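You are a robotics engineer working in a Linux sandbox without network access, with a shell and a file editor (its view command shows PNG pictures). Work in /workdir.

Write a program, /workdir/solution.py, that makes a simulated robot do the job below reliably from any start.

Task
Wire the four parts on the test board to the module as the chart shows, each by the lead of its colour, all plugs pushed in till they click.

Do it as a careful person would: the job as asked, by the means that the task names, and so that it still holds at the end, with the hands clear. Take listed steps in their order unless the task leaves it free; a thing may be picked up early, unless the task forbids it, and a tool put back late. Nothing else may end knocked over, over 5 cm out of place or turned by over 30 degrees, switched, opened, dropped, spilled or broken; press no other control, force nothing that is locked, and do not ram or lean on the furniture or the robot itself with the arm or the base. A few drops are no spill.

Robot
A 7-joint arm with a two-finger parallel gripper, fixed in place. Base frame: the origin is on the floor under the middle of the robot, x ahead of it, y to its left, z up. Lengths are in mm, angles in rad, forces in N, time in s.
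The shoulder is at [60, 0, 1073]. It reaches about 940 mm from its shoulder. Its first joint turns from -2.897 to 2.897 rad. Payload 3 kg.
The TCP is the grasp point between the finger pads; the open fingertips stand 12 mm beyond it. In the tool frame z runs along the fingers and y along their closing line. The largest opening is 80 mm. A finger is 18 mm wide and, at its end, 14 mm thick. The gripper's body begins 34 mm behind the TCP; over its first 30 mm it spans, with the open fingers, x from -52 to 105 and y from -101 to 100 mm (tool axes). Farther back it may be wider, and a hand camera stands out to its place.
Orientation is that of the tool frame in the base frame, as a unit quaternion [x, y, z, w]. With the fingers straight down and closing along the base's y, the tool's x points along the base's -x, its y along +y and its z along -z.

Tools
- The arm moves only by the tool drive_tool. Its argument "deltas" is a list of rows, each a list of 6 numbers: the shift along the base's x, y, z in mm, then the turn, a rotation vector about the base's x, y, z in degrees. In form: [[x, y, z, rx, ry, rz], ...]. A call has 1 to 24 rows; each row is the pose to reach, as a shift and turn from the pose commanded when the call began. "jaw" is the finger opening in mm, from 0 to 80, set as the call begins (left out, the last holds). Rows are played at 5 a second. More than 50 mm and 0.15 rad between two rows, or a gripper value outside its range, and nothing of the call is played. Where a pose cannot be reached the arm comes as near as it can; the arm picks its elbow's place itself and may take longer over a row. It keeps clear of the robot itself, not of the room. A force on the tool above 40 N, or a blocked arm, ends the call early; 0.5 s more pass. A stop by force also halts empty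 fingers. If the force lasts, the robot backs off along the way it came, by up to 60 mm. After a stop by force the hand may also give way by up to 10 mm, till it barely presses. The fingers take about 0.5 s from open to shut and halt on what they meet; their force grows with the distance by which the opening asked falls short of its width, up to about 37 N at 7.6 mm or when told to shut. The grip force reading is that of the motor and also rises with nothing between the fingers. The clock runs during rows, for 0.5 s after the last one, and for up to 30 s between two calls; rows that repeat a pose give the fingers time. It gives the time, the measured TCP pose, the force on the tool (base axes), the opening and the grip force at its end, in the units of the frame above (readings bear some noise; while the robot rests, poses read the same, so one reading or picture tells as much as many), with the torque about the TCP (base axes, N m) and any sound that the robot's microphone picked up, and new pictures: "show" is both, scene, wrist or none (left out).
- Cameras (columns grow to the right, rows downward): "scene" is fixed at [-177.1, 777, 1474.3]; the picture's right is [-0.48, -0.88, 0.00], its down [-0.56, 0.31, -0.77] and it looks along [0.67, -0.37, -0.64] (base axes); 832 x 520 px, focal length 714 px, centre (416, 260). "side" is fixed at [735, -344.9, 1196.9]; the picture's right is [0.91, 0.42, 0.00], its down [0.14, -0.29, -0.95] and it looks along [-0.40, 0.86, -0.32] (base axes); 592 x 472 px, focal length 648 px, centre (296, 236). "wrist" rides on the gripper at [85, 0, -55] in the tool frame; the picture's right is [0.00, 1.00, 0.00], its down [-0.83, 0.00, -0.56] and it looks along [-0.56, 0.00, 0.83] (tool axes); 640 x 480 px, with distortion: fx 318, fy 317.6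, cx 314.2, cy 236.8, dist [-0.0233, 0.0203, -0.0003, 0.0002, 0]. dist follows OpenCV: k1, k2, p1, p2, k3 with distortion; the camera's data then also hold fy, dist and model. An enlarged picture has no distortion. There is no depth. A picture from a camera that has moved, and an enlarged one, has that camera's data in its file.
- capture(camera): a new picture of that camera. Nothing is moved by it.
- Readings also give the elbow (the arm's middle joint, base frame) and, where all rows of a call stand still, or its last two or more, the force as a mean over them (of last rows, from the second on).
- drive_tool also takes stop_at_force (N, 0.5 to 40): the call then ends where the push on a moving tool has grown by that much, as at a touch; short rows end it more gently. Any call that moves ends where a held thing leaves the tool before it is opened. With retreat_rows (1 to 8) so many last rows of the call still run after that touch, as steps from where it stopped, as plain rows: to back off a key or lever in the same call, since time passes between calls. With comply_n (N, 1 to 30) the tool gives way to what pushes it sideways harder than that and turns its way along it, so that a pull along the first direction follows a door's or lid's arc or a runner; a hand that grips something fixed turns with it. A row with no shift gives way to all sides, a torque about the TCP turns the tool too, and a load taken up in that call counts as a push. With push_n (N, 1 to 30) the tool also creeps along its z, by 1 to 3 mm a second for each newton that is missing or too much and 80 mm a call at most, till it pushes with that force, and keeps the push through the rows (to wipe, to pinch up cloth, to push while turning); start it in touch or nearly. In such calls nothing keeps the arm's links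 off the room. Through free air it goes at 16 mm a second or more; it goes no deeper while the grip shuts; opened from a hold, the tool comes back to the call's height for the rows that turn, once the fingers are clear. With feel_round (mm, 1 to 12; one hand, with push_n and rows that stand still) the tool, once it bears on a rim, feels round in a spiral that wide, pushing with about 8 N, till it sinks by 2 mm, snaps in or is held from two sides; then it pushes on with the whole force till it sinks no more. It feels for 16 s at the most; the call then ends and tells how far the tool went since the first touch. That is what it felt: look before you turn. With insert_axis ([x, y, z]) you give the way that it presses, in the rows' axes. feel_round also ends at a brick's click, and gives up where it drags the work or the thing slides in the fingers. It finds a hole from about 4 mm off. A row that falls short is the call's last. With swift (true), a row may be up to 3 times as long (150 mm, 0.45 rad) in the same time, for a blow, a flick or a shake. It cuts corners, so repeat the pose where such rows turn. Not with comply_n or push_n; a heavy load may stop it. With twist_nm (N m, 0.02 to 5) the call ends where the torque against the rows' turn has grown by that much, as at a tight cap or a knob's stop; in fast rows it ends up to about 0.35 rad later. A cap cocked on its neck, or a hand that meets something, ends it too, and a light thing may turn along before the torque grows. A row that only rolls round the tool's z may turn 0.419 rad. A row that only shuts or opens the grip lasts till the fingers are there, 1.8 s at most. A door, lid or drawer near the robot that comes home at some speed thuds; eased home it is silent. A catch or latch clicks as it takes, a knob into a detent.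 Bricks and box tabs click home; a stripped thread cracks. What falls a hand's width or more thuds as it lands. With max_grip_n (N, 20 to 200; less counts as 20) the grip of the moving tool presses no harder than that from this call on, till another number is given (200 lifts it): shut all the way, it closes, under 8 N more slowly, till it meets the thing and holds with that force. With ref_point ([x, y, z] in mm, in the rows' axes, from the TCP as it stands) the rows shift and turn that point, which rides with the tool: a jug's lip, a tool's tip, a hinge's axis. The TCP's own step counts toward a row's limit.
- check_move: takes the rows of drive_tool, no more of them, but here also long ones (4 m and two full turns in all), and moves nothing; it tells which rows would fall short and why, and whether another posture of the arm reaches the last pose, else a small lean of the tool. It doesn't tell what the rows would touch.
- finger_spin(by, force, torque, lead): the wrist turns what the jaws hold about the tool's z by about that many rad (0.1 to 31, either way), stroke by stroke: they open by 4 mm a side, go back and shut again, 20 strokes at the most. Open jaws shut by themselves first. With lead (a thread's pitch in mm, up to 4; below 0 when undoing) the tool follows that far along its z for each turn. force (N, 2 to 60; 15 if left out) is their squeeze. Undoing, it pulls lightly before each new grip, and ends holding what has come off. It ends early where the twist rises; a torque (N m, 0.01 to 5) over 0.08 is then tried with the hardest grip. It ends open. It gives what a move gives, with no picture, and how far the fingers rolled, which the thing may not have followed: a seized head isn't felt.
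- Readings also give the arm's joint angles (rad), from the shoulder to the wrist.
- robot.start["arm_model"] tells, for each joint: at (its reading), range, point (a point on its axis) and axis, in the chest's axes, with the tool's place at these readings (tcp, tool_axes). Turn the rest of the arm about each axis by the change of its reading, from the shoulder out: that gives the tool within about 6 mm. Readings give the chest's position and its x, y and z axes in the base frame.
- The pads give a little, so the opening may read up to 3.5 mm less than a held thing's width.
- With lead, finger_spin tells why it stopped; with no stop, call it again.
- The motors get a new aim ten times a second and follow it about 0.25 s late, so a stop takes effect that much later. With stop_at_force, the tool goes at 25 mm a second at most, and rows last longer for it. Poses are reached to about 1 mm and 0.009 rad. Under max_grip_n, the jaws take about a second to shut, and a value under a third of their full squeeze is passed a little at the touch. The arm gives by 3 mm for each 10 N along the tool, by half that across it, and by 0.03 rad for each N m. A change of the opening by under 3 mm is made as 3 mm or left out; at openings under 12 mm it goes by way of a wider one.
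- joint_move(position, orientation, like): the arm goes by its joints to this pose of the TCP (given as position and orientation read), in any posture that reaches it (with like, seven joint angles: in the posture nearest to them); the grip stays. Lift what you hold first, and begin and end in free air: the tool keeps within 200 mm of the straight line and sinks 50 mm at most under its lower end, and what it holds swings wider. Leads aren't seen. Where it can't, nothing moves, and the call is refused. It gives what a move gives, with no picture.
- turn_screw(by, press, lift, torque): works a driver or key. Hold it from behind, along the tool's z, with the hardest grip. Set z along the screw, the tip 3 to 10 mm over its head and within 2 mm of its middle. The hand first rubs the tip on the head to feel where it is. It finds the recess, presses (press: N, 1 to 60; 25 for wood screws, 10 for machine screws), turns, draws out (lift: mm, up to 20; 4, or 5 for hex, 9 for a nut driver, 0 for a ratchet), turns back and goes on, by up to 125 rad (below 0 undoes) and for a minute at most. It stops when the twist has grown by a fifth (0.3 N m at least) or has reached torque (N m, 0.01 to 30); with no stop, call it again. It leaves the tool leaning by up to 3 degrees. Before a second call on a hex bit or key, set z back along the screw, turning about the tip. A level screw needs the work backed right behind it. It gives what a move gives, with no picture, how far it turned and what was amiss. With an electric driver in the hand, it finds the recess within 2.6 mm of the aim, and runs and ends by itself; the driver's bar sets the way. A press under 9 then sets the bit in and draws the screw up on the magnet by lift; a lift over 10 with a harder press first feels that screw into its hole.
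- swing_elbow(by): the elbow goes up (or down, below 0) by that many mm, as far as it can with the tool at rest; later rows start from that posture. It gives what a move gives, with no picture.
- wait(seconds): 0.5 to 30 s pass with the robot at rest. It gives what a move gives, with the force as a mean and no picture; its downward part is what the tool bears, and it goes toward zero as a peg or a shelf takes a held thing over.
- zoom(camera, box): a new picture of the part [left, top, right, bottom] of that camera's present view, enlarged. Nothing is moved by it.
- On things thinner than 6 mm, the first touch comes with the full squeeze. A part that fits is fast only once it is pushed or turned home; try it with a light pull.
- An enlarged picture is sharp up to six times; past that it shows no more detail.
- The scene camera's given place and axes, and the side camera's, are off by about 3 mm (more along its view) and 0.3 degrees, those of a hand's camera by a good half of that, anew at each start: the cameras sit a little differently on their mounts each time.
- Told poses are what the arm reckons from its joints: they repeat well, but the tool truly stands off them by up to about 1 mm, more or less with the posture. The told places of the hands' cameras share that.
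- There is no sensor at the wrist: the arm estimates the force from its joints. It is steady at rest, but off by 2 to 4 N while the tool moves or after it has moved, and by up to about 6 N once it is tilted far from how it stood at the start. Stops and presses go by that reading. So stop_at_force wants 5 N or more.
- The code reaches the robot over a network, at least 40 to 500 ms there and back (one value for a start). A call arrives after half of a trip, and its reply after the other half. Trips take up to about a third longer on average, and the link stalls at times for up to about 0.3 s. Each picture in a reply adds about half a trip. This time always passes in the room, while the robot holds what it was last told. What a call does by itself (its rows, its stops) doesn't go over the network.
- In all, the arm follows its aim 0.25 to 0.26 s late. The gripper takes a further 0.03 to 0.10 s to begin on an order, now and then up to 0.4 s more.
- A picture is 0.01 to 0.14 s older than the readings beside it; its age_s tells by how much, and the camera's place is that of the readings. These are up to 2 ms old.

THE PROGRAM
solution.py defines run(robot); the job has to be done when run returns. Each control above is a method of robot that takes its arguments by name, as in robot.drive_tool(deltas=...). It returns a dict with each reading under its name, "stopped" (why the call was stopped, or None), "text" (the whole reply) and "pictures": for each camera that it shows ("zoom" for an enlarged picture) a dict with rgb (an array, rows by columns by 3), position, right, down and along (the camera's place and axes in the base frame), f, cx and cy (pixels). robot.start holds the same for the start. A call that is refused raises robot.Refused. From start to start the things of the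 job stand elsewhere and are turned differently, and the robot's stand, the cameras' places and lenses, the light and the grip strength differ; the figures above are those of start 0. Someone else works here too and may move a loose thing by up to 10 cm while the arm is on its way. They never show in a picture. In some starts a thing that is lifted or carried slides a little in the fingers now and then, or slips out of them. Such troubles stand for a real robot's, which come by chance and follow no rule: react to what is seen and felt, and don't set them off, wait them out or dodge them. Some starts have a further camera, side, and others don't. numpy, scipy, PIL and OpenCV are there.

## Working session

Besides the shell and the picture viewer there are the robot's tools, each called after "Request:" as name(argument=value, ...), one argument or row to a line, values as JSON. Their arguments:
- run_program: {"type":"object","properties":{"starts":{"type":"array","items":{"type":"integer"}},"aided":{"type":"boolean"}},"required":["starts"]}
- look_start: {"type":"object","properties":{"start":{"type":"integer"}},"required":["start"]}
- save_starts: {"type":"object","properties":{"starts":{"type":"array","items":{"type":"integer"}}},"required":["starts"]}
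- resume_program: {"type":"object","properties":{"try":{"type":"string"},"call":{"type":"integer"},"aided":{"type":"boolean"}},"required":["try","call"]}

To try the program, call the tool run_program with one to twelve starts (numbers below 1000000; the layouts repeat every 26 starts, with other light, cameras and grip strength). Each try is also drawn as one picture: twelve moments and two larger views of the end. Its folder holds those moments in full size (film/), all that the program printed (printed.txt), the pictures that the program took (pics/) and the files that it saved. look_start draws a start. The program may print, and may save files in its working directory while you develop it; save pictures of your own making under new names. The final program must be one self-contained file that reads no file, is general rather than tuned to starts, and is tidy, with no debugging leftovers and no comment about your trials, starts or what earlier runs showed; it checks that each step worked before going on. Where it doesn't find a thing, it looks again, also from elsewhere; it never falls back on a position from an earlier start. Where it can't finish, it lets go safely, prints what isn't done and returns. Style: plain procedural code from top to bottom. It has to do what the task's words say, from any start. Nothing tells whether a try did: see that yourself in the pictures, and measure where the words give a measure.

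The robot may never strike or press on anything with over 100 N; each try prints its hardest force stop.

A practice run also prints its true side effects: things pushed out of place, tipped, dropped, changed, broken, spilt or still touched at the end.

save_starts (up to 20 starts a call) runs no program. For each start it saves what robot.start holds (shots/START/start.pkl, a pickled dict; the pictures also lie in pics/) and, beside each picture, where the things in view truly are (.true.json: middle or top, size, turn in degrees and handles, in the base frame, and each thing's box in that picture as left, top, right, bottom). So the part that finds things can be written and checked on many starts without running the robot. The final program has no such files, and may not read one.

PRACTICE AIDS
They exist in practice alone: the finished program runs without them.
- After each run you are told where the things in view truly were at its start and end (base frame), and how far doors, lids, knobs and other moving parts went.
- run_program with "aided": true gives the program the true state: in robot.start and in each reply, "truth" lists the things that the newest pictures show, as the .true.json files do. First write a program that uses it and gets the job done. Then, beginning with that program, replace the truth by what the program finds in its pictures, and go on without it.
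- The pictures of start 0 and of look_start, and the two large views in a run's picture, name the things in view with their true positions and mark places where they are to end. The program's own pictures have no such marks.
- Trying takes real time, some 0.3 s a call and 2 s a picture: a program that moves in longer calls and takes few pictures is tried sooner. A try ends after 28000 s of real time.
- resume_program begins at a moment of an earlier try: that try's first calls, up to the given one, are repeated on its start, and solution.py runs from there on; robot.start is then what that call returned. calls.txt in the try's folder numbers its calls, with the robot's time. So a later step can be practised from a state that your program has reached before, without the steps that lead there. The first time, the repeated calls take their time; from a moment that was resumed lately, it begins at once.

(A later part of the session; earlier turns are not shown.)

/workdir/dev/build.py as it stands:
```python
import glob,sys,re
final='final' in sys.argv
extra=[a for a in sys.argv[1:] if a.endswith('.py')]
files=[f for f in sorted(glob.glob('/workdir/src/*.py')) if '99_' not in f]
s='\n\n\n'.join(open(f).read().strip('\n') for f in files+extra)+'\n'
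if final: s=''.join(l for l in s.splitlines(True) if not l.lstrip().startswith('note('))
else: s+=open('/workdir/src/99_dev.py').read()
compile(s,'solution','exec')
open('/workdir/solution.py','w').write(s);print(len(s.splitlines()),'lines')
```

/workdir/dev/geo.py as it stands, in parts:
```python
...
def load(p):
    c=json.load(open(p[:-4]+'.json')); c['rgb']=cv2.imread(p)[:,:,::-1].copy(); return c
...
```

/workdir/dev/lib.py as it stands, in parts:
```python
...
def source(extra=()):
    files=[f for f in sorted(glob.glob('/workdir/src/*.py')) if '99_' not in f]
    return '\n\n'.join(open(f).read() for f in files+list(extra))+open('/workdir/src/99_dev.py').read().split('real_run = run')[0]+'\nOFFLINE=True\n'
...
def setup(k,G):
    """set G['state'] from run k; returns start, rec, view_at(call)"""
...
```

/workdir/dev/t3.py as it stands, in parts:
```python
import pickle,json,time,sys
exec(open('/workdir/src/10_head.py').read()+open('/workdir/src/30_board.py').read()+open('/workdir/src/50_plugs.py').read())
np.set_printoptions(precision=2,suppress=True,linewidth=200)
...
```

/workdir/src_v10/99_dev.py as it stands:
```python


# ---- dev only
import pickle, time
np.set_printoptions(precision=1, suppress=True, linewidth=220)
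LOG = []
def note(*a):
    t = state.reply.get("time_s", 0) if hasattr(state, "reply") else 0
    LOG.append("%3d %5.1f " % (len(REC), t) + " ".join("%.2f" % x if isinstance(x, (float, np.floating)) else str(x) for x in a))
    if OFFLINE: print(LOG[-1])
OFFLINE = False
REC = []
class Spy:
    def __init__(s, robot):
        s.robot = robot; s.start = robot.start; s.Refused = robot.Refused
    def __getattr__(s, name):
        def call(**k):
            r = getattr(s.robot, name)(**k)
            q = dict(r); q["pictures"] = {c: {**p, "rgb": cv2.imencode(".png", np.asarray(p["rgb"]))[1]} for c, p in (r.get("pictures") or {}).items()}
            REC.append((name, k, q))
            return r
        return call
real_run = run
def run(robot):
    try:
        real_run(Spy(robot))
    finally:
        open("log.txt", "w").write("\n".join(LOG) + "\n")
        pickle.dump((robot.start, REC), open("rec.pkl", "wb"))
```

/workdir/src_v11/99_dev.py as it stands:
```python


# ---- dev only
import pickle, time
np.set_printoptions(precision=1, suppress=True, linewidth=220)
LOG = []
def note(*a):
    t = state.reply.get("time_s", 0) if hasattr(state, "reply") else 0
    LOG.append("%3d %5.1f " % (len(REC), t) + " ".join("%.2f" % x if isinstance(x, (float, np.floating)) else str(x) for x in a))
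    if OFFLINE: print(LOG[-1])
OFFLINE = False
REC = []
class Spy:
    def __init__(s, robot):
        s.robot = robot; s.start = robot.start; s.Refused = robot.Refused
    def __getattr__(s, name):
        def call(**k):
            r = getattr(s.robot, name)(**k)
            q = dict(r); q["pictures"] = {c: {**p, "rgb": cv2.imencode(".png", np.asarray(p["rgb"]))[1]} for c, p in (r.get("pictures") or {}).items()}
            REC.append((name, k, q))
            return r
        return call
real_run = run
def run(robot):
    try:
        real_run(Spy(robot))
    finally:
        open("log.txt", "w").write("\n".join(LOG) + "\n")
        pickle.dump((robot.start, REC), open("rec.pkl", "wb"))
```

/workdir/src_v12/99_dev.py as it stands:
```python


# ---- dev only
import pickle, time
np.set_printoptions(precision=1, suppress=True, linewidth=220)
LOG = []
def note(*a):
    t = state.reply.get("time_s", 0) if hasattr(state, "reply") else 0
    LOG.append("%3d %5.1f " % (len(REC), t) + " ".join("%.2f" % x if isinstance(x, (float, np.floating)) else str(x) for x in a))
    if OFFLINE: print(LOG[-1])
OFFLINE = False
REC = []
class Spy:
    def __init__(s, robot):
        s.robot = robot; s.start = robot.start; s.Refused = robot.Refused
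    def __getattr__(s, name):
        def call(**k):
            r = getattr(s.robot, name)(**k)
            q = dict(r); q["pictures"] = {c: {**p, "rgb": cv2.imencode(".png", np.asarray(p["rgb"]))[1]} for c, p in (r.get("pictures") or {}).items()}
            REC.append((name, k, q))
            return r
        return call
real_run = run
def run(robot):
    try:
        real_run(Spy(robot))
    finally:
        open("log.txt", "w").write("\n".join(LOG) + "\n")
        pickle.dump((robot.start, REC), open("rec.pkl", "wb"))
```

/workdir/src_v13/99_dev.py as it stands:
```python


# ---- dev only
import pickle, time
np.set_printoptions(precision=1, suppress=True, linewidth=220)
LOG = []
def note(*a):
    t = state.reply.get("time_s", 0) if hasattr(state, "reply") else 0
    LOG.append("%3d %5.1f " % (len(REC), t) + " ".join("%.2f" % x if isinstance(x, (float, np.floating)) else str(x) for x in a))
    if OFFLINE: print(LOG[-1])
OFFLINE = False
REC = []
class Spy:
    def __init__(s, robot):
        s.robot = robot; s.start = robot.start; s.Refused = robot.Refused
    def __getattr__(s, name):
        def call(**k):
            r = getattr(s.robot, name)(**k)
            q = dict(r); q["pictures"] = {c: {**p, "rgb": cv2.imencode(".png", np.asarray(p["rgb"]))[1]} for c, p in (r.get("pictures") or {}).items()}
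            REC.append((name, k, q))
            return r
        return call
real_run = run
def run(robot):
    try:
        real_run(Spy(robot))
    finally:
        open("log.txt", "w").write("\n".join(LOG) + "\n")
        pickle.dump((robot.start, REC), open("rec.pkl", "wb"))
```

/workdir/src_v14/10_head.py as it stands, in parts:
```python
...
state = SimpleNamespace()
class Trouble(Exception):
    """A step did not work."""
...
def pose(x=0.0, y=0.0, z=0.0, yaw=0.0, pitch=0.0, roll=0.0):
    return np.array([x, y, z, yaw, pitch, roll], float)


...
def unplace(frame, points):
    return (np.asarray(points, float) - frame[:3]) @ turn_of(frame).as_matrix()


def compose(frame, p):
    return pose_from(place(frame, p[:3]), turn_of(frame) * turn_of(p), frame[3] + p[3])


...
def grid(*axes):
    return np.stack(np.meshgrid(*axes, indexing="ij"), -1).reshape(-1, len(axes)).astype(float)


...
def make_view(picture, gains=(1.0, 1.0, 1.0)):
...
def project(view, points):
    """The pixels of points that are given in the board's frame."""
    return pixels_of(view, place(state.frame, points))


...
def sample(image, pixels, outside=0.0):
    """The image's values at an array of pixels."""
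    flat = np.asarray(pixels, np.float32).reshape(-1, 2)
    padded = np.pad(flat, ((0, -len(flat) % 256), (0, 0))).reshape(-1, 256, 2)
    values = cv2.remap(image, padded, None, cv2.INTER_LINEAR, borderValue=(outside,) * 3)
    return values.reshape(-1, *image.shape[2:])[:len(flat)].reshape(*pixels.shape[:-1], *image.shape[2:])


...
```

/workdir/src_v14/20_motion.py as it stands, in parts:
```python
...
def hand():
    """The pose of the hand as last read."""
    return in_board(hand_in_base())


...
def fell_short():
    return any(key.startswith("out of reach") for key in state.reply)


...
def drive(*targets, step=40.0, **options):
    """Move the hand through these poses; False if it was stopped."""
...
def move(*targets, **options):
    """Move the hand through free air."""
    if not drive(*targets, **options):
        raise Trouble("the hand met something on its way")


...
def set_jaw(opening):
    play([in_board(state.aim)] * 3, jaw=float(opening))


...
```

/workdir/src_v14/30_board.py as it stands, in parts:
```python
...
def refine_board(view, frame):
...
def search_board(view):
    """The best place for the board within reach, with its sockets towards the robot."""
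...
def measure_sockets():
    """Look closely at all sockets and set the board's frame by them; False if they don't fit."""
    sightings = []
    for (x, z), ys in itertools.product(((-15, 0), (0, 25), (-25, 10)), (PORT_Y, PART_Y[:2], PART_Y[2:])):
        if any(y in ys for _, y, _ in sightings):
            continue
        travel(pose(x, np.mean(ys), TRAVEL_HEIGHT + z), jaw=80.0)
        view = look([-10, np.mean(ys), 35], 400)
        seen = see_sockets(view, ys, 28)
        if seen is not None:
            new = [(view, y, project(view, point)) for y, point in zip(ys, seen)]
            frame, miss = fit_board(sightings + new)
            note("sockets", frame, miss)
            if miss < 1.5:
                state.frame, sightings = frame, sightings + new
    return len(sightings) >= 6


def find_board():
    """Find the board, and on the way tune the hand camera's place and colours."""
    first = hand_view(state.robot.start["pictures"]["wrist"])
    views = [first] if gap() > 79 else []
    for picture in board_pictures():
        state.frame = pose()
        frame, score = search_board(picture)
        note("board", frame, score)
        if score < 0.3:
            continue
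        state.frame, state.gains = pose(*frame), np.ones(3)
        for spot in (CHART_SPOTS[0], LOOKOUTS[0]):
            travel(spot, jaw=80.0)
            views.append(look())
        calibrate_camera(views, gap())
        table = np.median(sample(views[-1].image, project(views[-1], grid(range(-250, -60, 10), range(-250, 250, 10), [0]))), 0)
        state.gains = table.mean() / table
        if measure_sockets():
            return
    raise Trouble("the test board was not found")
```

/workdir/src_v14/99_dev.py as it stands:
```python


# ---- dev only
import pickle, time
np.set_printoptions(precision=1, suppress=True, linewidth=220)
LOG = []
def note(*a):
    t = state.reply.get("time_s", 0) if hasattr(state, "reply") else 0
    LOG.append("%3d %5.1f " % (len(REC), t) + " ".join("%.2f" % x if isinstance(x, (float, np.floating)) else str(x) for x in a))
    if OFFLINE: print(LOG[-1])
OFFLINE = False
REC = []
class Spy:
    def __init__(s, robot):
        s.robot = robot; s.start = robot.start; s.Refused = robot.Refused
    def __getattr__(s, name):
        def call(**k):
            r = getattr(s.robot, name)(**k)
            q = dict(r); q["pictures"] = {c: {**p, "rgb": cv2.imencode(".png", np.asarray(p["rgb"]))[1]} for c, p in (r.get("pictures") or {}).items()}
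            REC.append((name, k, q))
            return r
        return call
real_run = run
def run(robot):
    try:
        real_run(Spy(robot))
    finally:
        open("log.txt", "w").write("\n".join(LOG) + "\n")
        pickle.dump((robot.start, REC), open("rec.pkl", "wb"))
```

```bash
cd /workdir && cat dev/lib.py; cat > dev/t15.py <<'E'
import sys,glob;sys.path.insert(0,'/workdir/dev');from lib import *
exec(source(),globals())
note=lambda *a:None
for d in sorted(sum([glob.glob('/workdir/runs/%03d_*'%r) for r in (21,33,34)],[])):
    k='%d_%s'%(int(d.split('/')[-1][:3]),d.split('start')[1])
    start,rec,L,view_at=setup(k,globals())
    true=state.frame.copy()
    first=[l for l in L if ' board [' in l][0]
    rough=np.array([float(v) for v in re.search(r'\[(.*?)\]',first).group(1).split()])
    state.gains=np.ones(3)
    c=[i+1 for i,r in enumerate(rec) if r[0]=='capture'][1]
    v=view_at(c)
    state.frame=pose()
    f,s=refine_board(v,rough)
    f2,s2=refine_board(v,f)
    e=lambda f:np.r_[unplace(true,f[:3])[:2],f[3]-true[3]]
    print(k,e(rough),first.split()[-1],e(f),round(s,2),e(f2),round(s2,2))
E
python3 dev/t15.py
```

```text
import glob,pickle,sys,cv2,numpy as np
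def source(extra=()):
    files=[f for f in sorted(glob.glob('/workdir/src/*.py')) if '99_' not in f]
    return '\n\n'.join(open(f).read() for f in files+list(extra))+open('/workdir/src/99_dev.py').read().split('real_run = run')[0]+'\nOFFLINE=True\n'
def rundir(k):
    a,b=str(k).split('_');return '/workdir/runs/%03d_start%s'%(int(a),b)
def load_rec(k):
    start,rec=pickle.load(open(rundir(k)+'/rec.pkl','rb'))
    for n,a,r in rec:
        for p in r['pictures'].values(): p['rgb']=cv2.imdecode(p['rgb'],1)
    return start,rec
class End(BaseException): pass
class Replay:
    class Refused(Exception): pass
    def __init__(s,k,stop=None):
        s.start,s.rec=load_rec(k);s.i=0;s.stop=stop or len(s.rec)
    def __getattr__(s,name):
        def call(**k):
            if s.i>=s.stop: raise End()
            n,a,r=s.rec[s.i]
            if n!=name: print('replay differs at',s.i+1,n,name);raise End()
            s.i+=1;return r
        return call
def pics(k,calls):
    _,rec=load_rec(k);return [list(next(r for _,_,r in rec[c-1::-1] if r['pictures'])['pictures'].values())[0]['rgb'] for c in calls]
def sheet(ims,cols=3,size=(640,480),out='/workdir/view/m.png',flip=True):
    ims=[cv2.resize(np.ascontiguousarray(np.clip(i,0,255).astype(np.uint8)[::-1,::-1] if flip else np.clip(i,0,255).astype(np.uint8)),size,interpolation=cv2.INTER_AREA) for i in ims]
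    ims=[i if i.ndim==3 else np.dstack([i]*3) for i in ims]
    ims+=[ims[0]*0]*(-len(ims)%cols)
    cv2.imwrite(out,np.vstack([np.hstack(ims[i:i+cols]) for i in range(0,len(ims),cols)])[:,:,::-1])
import re
def setup(k,G):
    """set G['state'] from run k; returns start, rec, view_at(call)"""
    st=G['state'];start,rec=load_rec(k);L=open(rundir(k)+'/log.txt').read()
    st.reply,st.frame,st.seated,st.tried=start,G['pose'](),set(),[]
    if 'wrist' in (start.get('pictures') or {}): G['mount_camera'](start['pictures']['wrist'])
    else:
        R={};exec(open('/workdir/dev/res.py').read(),R);r=R['RES'][min(R['RES'],key=lambda t:abs(t-start['time_s']))]
        st.lens=G['SimpleNamespace'](image=np.zeros((480,640,3)),**{k:np.array(v) for k,v in r['lens'].items()})
    st.frame=np.array(re.findall(r'sockets \[(.*?)\]',L)[-1].split(),float)
    st.camera_shift=np.array(re.findall(r'shift \[(.*?)\]',L)[-1].split(),float);st.gains=np.ones(3)
    def view_at(c):
        while not rec[c-1][2]['pictures']: c-=1
        st.reply=next(r for _,_,r in rec[c-1::-1] if 'position' in r)
        return G['hand_view'](list(rec[c-1][2]['pictures'].values())[0])
    v=view_at(4);tab=np.median(G['sample'](v.image,G['project'](v,G['grid'](np.arange(-250,-60,10),np.arange(-250,250,10),[0]))),0);st.gains=tab.mean()/tab
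    return start,rec,L,view_at
def draw(G,v,plugs,gain=1.):
    im=np.clip(v.image*gain,0,255).astype(np.uint8).copy()
    for p in plugs:
        for s in ('BODY','NOSE'):
            px=G['project'](v,G['place'](p,G[s]));cv2.polylines(im,[np.int32(px[G['hull_of'](px)]*16)],True,(255,0,255),1,cv2.LINE_AA,4)
    return imTraceback (most recent call last):
  File "/workdir/dev/t15.py", line 8, in <module>
    first=[l for l in L if ' board [' in l][0]
          ~~~~~~~~~~~~~~~~~~~~~~~~~~~~~~~~~^^^
IndexError: list index out of range
```

```bash
cd /workdir && sed -i "s/for l in L if/for l in L.splitlines() if/" dev/t15.py && python3 dev/t15.py
```

```text
21_16 [ 0.2 -0.8  0.3] 0.75 [ 0.2  4.9 -0.5] 0.65 [ 0.2  4.9 -0.5] 0.65
21_17 [ 5.2 13.4  0.1] 0.79 [-0.4 -6.4 -0.7] 0.78 [-0.4 -6.4 -0.7] 0.78
21_18 [ 0.8 11.7  0.4] 1.03 [-2.1 -5.3 -0.4] 0.9 [-0.6 -6.7 -0.4] 0.91
21_19 [ 3.9 19.2 -0.1] 0.64 [-0.3 -2.1  0.3] 0.81 [-0.3 -2.1  0.3] 0.81
21_2 [-1.1  1.9 -0.6] 0.96 [ 1.8 -6.6  0.6] 0.72 [ 1.8 -6.6  0.6] 0.72
21_20 [ 9.8 -3.3  0.1] 0.87 [-1.6  2.4 -0.7] 0.41 [-1.6  2.4 -0.7] 0.41
21_22 [ 8.9 -7.1 -0.4] 0.68 [ 0.4  4.2 -1.2] 0.64 [ 0.4  4.2 -1.2] 0.64
21_5 [-0.1 -2.5 -0.4] 0.79 [ 2.7 -5.4  0.4] 0.75 [ 2.7 -5.4  0.4] 0.75
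21_8 [1.4 4.4 0.2] 0.77 [ 0.   5.8 -0.6] 0.68 [ 0.   5.8 -0.6] 0.68
21_9 [-4.9 -4.5 -0.2] 0.90 [ 0.7  6.8 -0.6] 0.73 [ 0.7  6.8 -0.6] 0.73
33_23 [ 2.3  3.7 -0.2] 0.80 [-0.5  3.7 -1. ] 0.61 [-0.5  3.7 -1. ] 0.61
33_26 [ -3.6 -17.2  -0.7] 0.43 [ 0.6  4.  -0.7] 0.81 [ 0.6  4.  -0.7] 0.81
33_27 [2.1 6.6 0. ] 0.86 [ 2.1 -4.7  0.4] 0.81 [ 2.1 -4.7  0.4] 0.81
33_28 [3.  9.  0.5] 0.91 [ 0.2 -2.3 -0.7] 0.75 [ 0.2 -2.3 -0.7] 0.75
33_29 [-0.9  9.5  0.3] 0.84 [ 1.9 -4.6  0.3] 0.82 [ 1.9 -4.6  0.3] 0.82
33_30 [-10.8  -9.1   0.9] 0.94 [ 0.5  5.  -0.3] 0.87 [ 0.5  5.  -0.7] 0.88
33_31 [ 6.1 -0.1  0. ] 0.99 [ 0.4  5.5 -0.8] 0.97 [ 0.4  5.5 -0.8] 0.97
33_32 [ -0.5 -10.4   0.3] 0.92 [ 0.9  8.  -0.1] 0.8 [ 0.9  8.  -0.1] 0.8
33_33 [-0.7  6.5  0.6] 0.83 [ 0.7 -6.2  0.2] 0.88 [ 0.7 -6.2  0.2] 0.88
33_34 [ 1.2 -1.1  0.6] 0.75 [-0.2  6.  -1. ] 0.49 [-0.2  6.  -1. ] 0.49
33_47 [ 2.5 -4.4  0.4] 0.88 [-0.3  4.1 -0.8] 0.79 [-0.3  4.1 -0.8] 0.79
33_48 [ 4.6  5.6 -0.1] 0.75 [-1.1  5.6 -0.9] 0.75 [-1.1  5.6 -0.9] 0.75
34_35 [-1.  11.5 -0.1] 0.98 [ 0.4 -6.9  0.7] 0.75 [ 0.4 -6.9  0.7] 0.75
34_36 [-0.5  0.8 -0.5] 0.85 [-0.5  6.4 -0.9] 0.67 [-0.5  6.4 -0.9] 0.67
34_37 [-2.7  5.4  0.2] 1.00 [ 1.6 -4.5  0.2] 0.84 [ 1.6 -4.5  0.2] 0.84
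34_38 [ 7.  15.5  0.2] 0.78 [-0.1  5.6 -1. ] 0.91 [-0.1  5.6 -1. ] 0.91
34_39 [-2.5 -2.1  0.6] 0.98 [ 1.8  7.9 -0.2] 0.7 [ 1.8  7.9 -0.2] 0.7
34_40 [3.6 3.5 0.1] 0.87 [-2.1 -5.  -0.3] 0.79 [-0.6 -6.4 -0.7] 0.81
34_41 [ 0.9 16.6 -0.9] 0.72 [-1.9  5.3 -0.9] 0.86 [-1.9  5.3 -0.9] 0.86
34_42 [ 4.5  9.2 -0.2] 0.87 [-1.1 -2.1 -0.6] 0.88 [-1.1 -2.1 -0.6] 0.88
34_43 [-5.  -2.7 -1.1] 0.69 [3.5 5.7 0.1] 0.74 [3.5 5.7 0.1] 0.74
34_44 [-19.3 -19.4   1. ] 0.78 [-0.9  4.6 -0.6] 0.93 [-0.9  4.6 -0.6] 0.93
34_45 [ 0.6  7.9 -0.5] 0.61 [ 3.4 -6.2  0.3] 0.6 [ 3.4 -6.2  0.3] 0.6
34_46 [ 0.7 -1.6  0.1] 0.63 [-0.7  2.7 -0.7] 0.27 [-0.7  2.7 -0.7] 0.27
```

```bash
cd /workdir && ls shots | tr '\n' ' '; ls dev; python3 - <<'E'
p='src/30_board.py'
s=open(p).read()
s=s.replace("""            if miss < 1.5:
                state.frame, sightings = frame, sightings + new
""","""            if miss < 1.5:
                sightings += new
                state.frame = frame if len(sightings) > 2 else state.frame
""")
s=s.replace("""        table = np.median(sample(views[-1].image, project(views[-1], grid(range(-250, -60, 10), range(-250, 250, 10), [0]))), 0)
        state.gains = table.mean() / table
""","""        change, score = refine_board(views[-1], np.zeros(4))
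        state.frame = compose(state.frame, pose(*change * (score > 0.1)))
        table = grid(range(-250, -60, 10), range(-250, 250, 10), [0])
        grey = np.median(sample(views[-1].image, project(views[-1], table)), 0)
        state.gains = grey.mean() / grey
""")
open(p,'w').write(s)
p='src/20_motion.py'
s=open(p).read()
s=s.replace('''    """Move the hand through free air."""
    if not drive(*targets, **options):
        raise Trouble("the hand met something on its way")
''','''    """Move the hand through free air. At the edge of its reach it may end a little short."""
    if not drive(*targets, **options):
        if not fell_short():
            raise Trouble("the hand met something on its way")
        if np.linalg.norm((hand() - targets[-1])[:3]) > 20:
            raise Trouble("the hand does not reach that far")
''')
open(p,'w').write(s)
E
```

```text
0 1 10 11 12 13 14 15 16 17 18 19 2 20 21 22 23 24 25 3 4 5 6 7 8 9 base.py
boards.json
build.py
coarse.py
e1.py
e10.py
e11.py
e12.py
e13.py
e2.py
e3.py
e4.py
geo.py
inhand.py
lg.sh
lib.py
m1.py
mkres.py
mont.py
res.py
show.py
summ.py
t1.py
t10.py
t11.py
t12.py
t13.py
t14.py
t15.py
t2.py
t3.py
t4.py
t5.py
t6.py
t7.py
t8.py
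t9.py
tab.py
```

Request:
save_starts(
  starts=[1000,1001,1002,1003,1004,1005,1006,1007,1008,1009,1010,1011,1012,1013,1014,1015,1016,1017,1018,1019],
)

```text
shots/1000: start.pkl, pics/000_scene.true.json, pics/000_wrist.true.json, pics/000_side.true.json
shots/1001: start.pkl, pics/000_scene.true.json, pics/000_wrist.true.json, pics/000_side.true.json
shots/1002: start.pkl, pics/000_scene.true.json, pics/000_wrist.true.json, pics/000_side.true.json
shots/1003: start.pkl, pics/000_scene.true.json, pics/000_wrist.true.json, pics/000_side.true.json
shots/1004: start.pkl, pics/000_scene.true.json, pics/000_wrist.true.json, pics/000_side.true.json
shots/1005: start.pkl, pics/000_scene.true.json, pics/000_wrist.true.json, pics/000_side.true.json
shots/1006: start.pkl, pics/000_scene.true.json, pics/000_wrist.true.json, pics/000_side.true.json
shots/1007: start.pkl, pics/000_scene.true.json, pics/000_wrist.true.json, pics/000_side.true.json
shots/1008: start.pkl, pics/000_scene.true.json, pics/000_wrist.true.json, pics/000_side.true.json
shots/1009: start.pkl, pics/000_scene.true.json, pics/000_wrist.true.json, pics/000_side.true.json
shots/1010: start.pkl, pics/000_scene.true.json, pics/000_wrist.true.json, pics/000_side.true.json
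shots/1011: start.pkl, pics/000_scene.true.json, pics/000_wrist.true.json, pics/000_side.true.json
shots/1012: start.pkl, pics/000_scene.true.json, pics/000_wrist.true.json, pics/000_side.true.json
shots/1013: start.pkl, pics/000_scene.true.json, pics/000_wrist.true.json, pics/000_side.true.json
shots/1014: start.pkl, pics/000_scene.true.json, pics/000_wrist.true.json, pics/000_side.true.json
shots/1015: start.pkl, pics/000_scene.true.json, pics/000_wrist.true.json, pics/000_side.true.json
shots/1016: start.pkl, pics/000_scene.true.json, pics/000_wrist.true.json, pics/000_side.true.json
shots/1017: start.pkl, pics/000_scene.true.json, pics/000_wrist.true.json, pics/000_side.true.json
shots/1018: start.pkl, pics/000_scene.true.json, pics/000_wrist.true.json, pics/000_side.true.json
shots/1019: start.pkl, pics/000_scene.true.json, pics/000_wrist.true.json, pics/000_side.true.json
```

Request:
save_starts(
  starts=[1020,1021,1022,1023,1024,1025,1026,1027,1028,1029,1030,1031,1032,1033,1034,1035,1036,1037,1038,1039],
)

```text
shots/1020: start.pkl, pics/000_scene.true.json, pics/000_wrist.true.json, pics/000_side.true.json
shots/1021: start.pkl, pics/000_scene.true.json, pics/000_wrist.true.json, pics/000_side.true.json
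shots/1022: start.pkl, pics/000_scene.true.json, pics/000_wrist.true.json, pics/000_side.true.json
shots/1023: start.pkl, pics/000_scene.true.json, pics/000_wrist.true.json, pics/000_side.true.json
shots/1024: start.pkl, pics/000_scene.true.json, pics/000_wrist.true.json, pics/000_side.true.json
shots/1025: start.pkl, pics/000_scene.true.json, pics/000_wrist.true.json, pics/000_side.true.json
shots/1026: start.pkl, pics/000_scene.true.json, pics/000_wrist.true.json, pics/000_side.true.json
shots/1027: start.pkl, pics/000_scene.true.json, pics/000_wrist.true.json, pics/000_side.true.json
shots/1028: start.pkl, pics/000_scene.true.json, pics/000_wrist.true.json, pics/000_side.true.json
shots/1029: start.pkl, pics/000_scene.true.json, pics/000_wrist.true.json, pics/000_side.true.json
shots/1030: start.pkl, pics/000_scene.true.json, pics/000_wrist.true.json, pics/000_side.true.json
shots/1031: start.pkl, pics/000_scene.true.json, pics/000_wrist.true.json, pics/000_side.true.json
shots/1032: start.pkl, pics/000_scene.true.json, pics/000_wrist.true.json, pics/000_side.true.json
shots/1033: start.pkl, pics/000_scene.true.json, pics/000_wrist.true.json, pics/000_side.true.json
shots/1034: start.pkl, pics/000_scene.true.json, pics/000_wrist.true.json, pics/000_side.true.json
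shots/1035: start.pkl, pics/000_scene.true.json, pics/000_wrist.true.json, pics/000_side.true.json
shots/1036: start.pkl, pics/000_scene.true.json, pics/000_wrist.true.json, pics/000_side.true.json
shots/1037: start.pkl, pics/000_scene.true.json, pics/000_wrist.true.json, pics/000_side.true.json
shots/1038: start.pkl, pics/000_scene.true.json, pics/000_wrist.true.json, pics/000_side.true.json
shots/1039: start.pkl, pics/000_scene.true.json, pics/000_wrist.true.json, pics/000_side.true.json
```

Request:
save_starts(
  starts=[1040,1041,1042,1043,1044,1045,1046,1047,1048,1049,1050,1051,1052,1053,1054,1055,1056,1057,1058,1059],
)

```text
shots/1040: start.pkl, pics/000_scene.true.json, pics/000_wrist.true.json, pics/000_side.true.json
shots/1041: start.pkl, pics/000_scene.true.json, pics/000_wrist.true.json, pics/000_side.true.json
shots/1042: start.pkl, pics/000_scene.true.json, pics/000_wrist.true.json, pics/000_side.true.json
shots/1043: start.pkl, pics/000_scene.true.json, pics/000_wrist.true.json, pics/000_side.true.json
shots/1044: start.pkl, pics/000_scene.true.json, pics/000_wrist.true.json, pics/000_side.true.json
shots/1045: start.pkl, pics/000_scene.true.json, pics/000_wrist.true.json, pics/000_side.true.json
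shots/1046: start.pkl, pics/000_scene.true.json, pics/000_wrist.true.json, pics/000_side.true.json
shots/1047: start.pkl, pics/000_scene.true.json, pics/000_wrist.true.json, pics/000_side.true.json
shots/1048: start.pkl, pics/000_scene.true.json, pics/000_wrist.true.json, pics/000_side.true.json
shots/1049: start.pkl, pics/000_scene.true.json, pics/000_wrist.true.json, pics/000_side.true.json
shots/1050: start.pkl, pics/000_scene.true.json, pics/000_wrist.true.json, pics/000_side.true.json
shots/1051: start.pkl, pics/000_scene.true.json, pics/000_wrist.true.json, pics/000_side.true.json
shots/1052: start.pkl, pics/000_scene.true.json, pics/000_wrist.true.json, pics/000_side.true.json
shots/1053: start.pkl, pics/000_scene.true.json, pics/000_wrist.true.json, pics/000_side.true.json
shots/1054: start.pkl, pics/000_scene.true.json, pics/000_wrist.true.json, pics/000_side.true.json
shots/1055: start.pkl, pics/000_scene.true.json, pics/000_wrist.true.json, pics/000_side.true.json
shots/1056: start.pkl, pics/000_scene.true.json, pics/000_wrist.true.json, pics/000_side.true.json
shots/1057: start.pkl, pics/000_scene.true.json, pics/000_wrist.true.json, pics/000_side.true.json
shots/1058: start.pkl, pics/000_scene.true.json, pics/000_wrist.true.json, pics/000_side.true.json
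shots/1059: start.pkl, pics/000_scene.true.json, pics/000_wrist.true.json, pics/000_side.true.json
```

```bash
cd /workdir && cat > dev/t16.py <<'E'
import sys,glob,json;sys.path.insert(0,'/workdir/dev');from lib import *
from multiprocessing import Pool
exec(source(),globals())
note=lambda *a:None
def one(n):
    st=pickle.load(open('/workdir/shots/%d/start.pkl'%n,'rb'));out=[]
    for cam in ('scene','side'):
        if cam not in st['pictures']: out.append('no '+cam);continue
        state.frame=pose()
        v=make_view(st['pictures'][cam]);f,s=search_board(v)
        u=np.array([f[0]+f[1],f[1]-f[0]])/2**.5-[779,0]
        e=u-np.round(u/50)*50
        out.append('%s %.2f u%d v%d e(%3d,%3d,%2d) b%d'%(cam,s,*np.round(u/50),*e,f[3]-45,v.image.mean()))
    return n,n%26,out
with Pool(4) as p:
    for r in p.map(one,range(int(sys.argv[1]),int(sys.argv[2]))): print(*r[:2],' | '.join(r[2]))
E
nproc; time python3 dev/t16.py 1000 1060
```

```text
2
1000 12 scene 0.78 u0 v1 e(  1,  6, 0) b113 | side 0.81 u0 v1 e( -1, -1, 0) b125
1001 13 scene 0.74 u0 v-1 e(  1,  0, 0) b104 | side 0.87 u0 v-1 e( -2,  0, 0) b111
1002 14 scene 0.87 u-1 v1 e( -2,  9, 0) b94 | side 0.60 u-1 v1 e(  0, -7, 0) b90
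1003 15 scene 0.75 u-2 v-1 e(  6, 17, 0) b120 | side 0.74 u-2 v-1 e(  6,-10, 0) b108
1004 16 scene 0.83 u0 v-2 e(  4, -7, 0) b113 | side 0.75 u0 v-2 e(  1,  9, 0) b129
1005 17 scene 0.89 u-2 v-1 e(  5,  0, 0) b124 | side 0.67 u-2 v-1 e( -1, -5, 0) b105
1006 18 scene 0.89 u-1 v0 e(  3,  8, 0) b94 | side 0.76 u-1 v0 e( -3, -1, 0) b112
1007 19 scene 0.68 u0 v1 e( -9,  0, 0) b144 | side 0.54 u0 v1 e(  4,  9, 0) b141
1008 20 scene 0.89 u-1 v-2 e(  7,  8, 0) b101 | side 0.79 u-1 v-2 e(  0,  0, 0) b109
1009 21 scene 0.90 u-2 v1 e(  8,-10, 0) b110 | side 0.81 u-2 v1 e(  8,  9, 0) b126
1010 22 scene 0.91 u0 v0 e( 12, 11, 0) b127 | side 0.77 u0 v0 e(  0, -4, 0) b118
1011 23 scene 0.89 u0 v-1 e( 10,  7, 0) b145 | side 0.70 u0 v-1 e( -1,  7, 0) b139
1012 24 scene 0.69 u-1 v-2 e(  2,  5, 0) b108 | side 0.69 u-1 v-2 e( -2,  3, 0) b107
1013 25 scene 0.74 u0 v-1 e( -2,  0, 0) b102 | side 0.59 u0 v-1 e( -2,  8, 0) b109
1014 0 scene 0.80 u-1 v1 e( -2,  3, 0) b104 | side 0.86 u-1 v1 e(  2,  0, 0) b104
1015 1 scene 0.88 u-1 v0 e(  6,  5, 0) b106 | side 0.80 u-1 v0 e(  0, -2, 0) b112
1016 2 scene 0.99 u0 v-1 e(  0, 14, 0) b100 | side 0.92 u0 v-1 e( -2, -5, 0) b111
1017 3 scene 0.45 u0 v-2 e(  4, 12, 0) b97 | side 0.63 u0 v-2 e(  1,  1, 0) b130
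1018 4 scene 0.86 u-1 v-1 e( -7, -6, 0) b112 | side 0.76 u-1 v-1 e(  4,-10, 0) b114
1019 5 scene 0.81 u-1 v0 e(  4, -7, 0) b107 | side 0.86 u-1 v0 e(  6,  8, 0) b106
1020 6 scene 0.61 u-1 v-1 e(  0, -6, 0) b129 | side 0.55 u-1 v-1 e(  2,  0, 0) b125
1021 7 scene 0.80 u0 v1 e(  3, -6, 0) b118 | side 0.79 u0 v1 e(  1,  9, 0) b117
1022 8 scene 0.76 u0 v-1 e(-11,  8, 0) b111 | side 0.89 u0 v-1 e(  0,  0, 0) b111
1023 9 scene 0.87 u-1 v1 e( -7,-13, 1) b120 | side 0.73 u-1 v1 e( -3, -6, 0) b120
1024 10 scene 0.75 u-2 v-1 e(  4, 14, 0) b97 | side 0.80 u-2 v-1 e( -1, -5, 0) b103
1025 11 scene 0.78 u0 v1 e(  1,  9, 0) b107 | side 0.74 u0 v1 e(  1, -1, 0) b96
1026 12 scene 0.86 u0 v1 e( -5,  2, 0) b112 | side 0.80 u0 v1 e(  1, -7, 0) b106
1027 13 scene 0.70 u0 v-1 e(  7,  7, 0) b121 | side 0.46 u0 v-1 e(-11,  0, 0) b135
1028 14 scene 0.78 u-1 v1 e(  2, -3,-1) b137 | side 0.64 u-1 v1 e( -4,  0, 0) b128
1029 15 scene 0.89 u-2 v-1 e( -3,  0, 0) b113 | side 0.68 u-2 v-1 e(  5, -6, 0) b113
1030 16 scene 1.01 u0 v-2 e(  5,  8, 0) b98 | side 0.77 u0 v-2 e( -1,  1, 0) b114
1031 17 scene 0.80 u-2 v-1 e( -1,  3, 0) b132 | side 0.70 u-2 v-1 e( -1,  0, 0) b124
1032 18 scene 0.89 u-1 v0 e(  9, 16, 0) b107 | side 0.83 u-1 v0 e(  6,-11, 0) b110
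1033 19 scene 1.00 u0 v1 e(  5,  5, 0) b118 | side 0.68 u0 v1 e(  0, -6, 0) b134
1034 20 scene 1.05 u-1 v-2 e(  6,  9, 0) b105 | side 0.91 u-1 v-2 e(  0,  0, 0) b108
1035 21 scene 0.89 u-2 v1 e(-11,  3, 0) b106 | side 0.80 u-2 v1 e(  2,  0, 0) b107
1036 22 scene 0.80 u0 v0 e( 10,-11, 0) b107 | side 0.77 u0 v0 e(  1,  8, 0) b118
1037 23 scene 0.84 u0 v-1 e( -5, -2, 0) b110 | side 0.82 u0 v-1 e( -1, -6, 0) b111
1038 24 scene 0.81 u-1 v-2 e(  6,  6, 0) b112 | side 0.47 u-1 v-2 e(  4,-11, 0) b122
1039 25 scene 0.79 u0 v-1 e(  0, -2, 0) b109 | side 0.76 u0 v-1 e( -4,  0, 0) b104
1040 0 scene 0.86 u-1 v1 e(  2, -3, 0) b133 | side 0.82 u-1 v1 e( -2,  3, 0) b144
1041 1 scene 0.87 u-1 v0 e( -2, -2, 0) b133 | side 0.92 u-1 v0 e(  0,  1, 0) b130
1042 2 scene 0.91 u0 v-1 e(  3,  6, 0) b101 | side 0.85 u0 v-1 e( -1, -3, 0) b115
1043 3 scene 0.81 u0 v-2 e( -2,  0, 0) b103 | side 0.68 u0 v-2 e( -1, -1, 0) b103
1044 4 scene 0.64 u-1 v-1 e( -4,  1, 0) b125 | side 0.72 u-1 v-1 e(  7, 11, 0) b136
1045 5 scene 0.70 u-1 v0 e(  2,  9, 0) b116 | side 0.58 u-1 v0 e(  3, -2, 0) b134
1046 6 scene 0.79 u-1 v-1 e(  3,-15, 0) b96 | side 0.28 u-1 v-1 e( -3,  3, 0) b113
1047 7 scene 0.92 u0 v1 e(  0,  7, 0) b127 | side 0.67 u0 v1 e( -6,  9, 0) b123
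1048 8 scene 1.04 u0 v-1 e( -1, 10, 0) b116 | side 0.82 u0 v-1 e( -1,  0, 0) b125
1049 9 scene 0.95 u-1 v1 e( -6,  7, 0) b110 | side 0.76 u-1 v1 e( -2,  3, 0) b114
1050 10 scene 0.74 u-2 v-1 e(  4,  6, 0) b110 | side 0.75 u-2 v-1 e(  1, -7, 0) b103
1051 11 scene 0.77 u0 v1 e(  1, -7, 0) b94 | side 0.84 u0 v1 e(  3,  7, 0) b110
1052 12 scene 0.94 u0 v1 e(  5,  2, 0) b122 | side 0.82 u0 v1 e( -5,  0, 0) b111
1053 13 scene 0.57 u0 v-1 e( -2,-13, 0) b106 | side 0.66 u0 v-1 e(  0, -7, 0) b98
1054 14 scene 0.79 u-1 v1 e(-13,-13, 0) b142 | side 0.80 u-1 v1 e(  2, -3, 0) b123
1055 15 scene 0.82 u-2 v-1 e(  5,  4, 0) b100 | side 0.74 u-2 v-1 e(  4, -5, 0) b100
1056 16 scene 0.65 u0 v-2 e( -5,  8, 0) b123 | side 0.82 u0 v-2 e(  1, -1, 0) b126
1057 17 scene 0.86 u-2 v-1 e(  1,  3, 0) b112 | side 0.66 u-2 v-1 e( -5,  0, 0) b122
1058 18 scene 0.40 u-1 v0 e(  6, 11, 0) b108 | side 0.85 u-1 v0 e(  0, -2, 0) b114
1059 19 scene 0.95 u0 v1 e(  0,  7, 0) b112 | side 0.72 u0 v1 e( -1,  3, 0) b143
real	1m9.455s
user	2m4.321s
sys	0m10.750s
```

```bash
cd /workdir && cat > dev/e14.py <<'E'
# dev stress test: the fingers open at a random moment of a carry
real_carry = carry
RNG = []
DROPS = [0]
def carry(held, *targets):
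    if not RNG:
        RNG.append(np.random.default_rng(int(state.robot.start["pictures"]["scene"]["rgb"][:50].sum())))
    rng = RNG[0]
    far = np.linalg.norm((targets[-1] - hand())[:3]) > 65
    if far and DROPS[0] < 4 and rng.random() < (0.45 if targets[-1][2] < 70 else 0.1):
        DROPS[0] += 1
        pts = [hand(), *targets]
        path = np.vstack([np.linspace(a, b, int(np.linalg.norm((b - a)[:3]) / 10) + 2)[1:] for a, b in zip(pts, pts[1:])])
        k = min(int(len(path) * rng.random() ** 0.6), len(path) - 1)
        drive(*path[k % 3:k + 1:3], step=40)
        note("EV drop at", np.round(hand()[:4]))
        set_jaw(24)
        raise Trouble("injected drop")
    real_carry(held, *targets)
E
python3 dev/build.py dev/e14.py
```

```text
1399 lines
```

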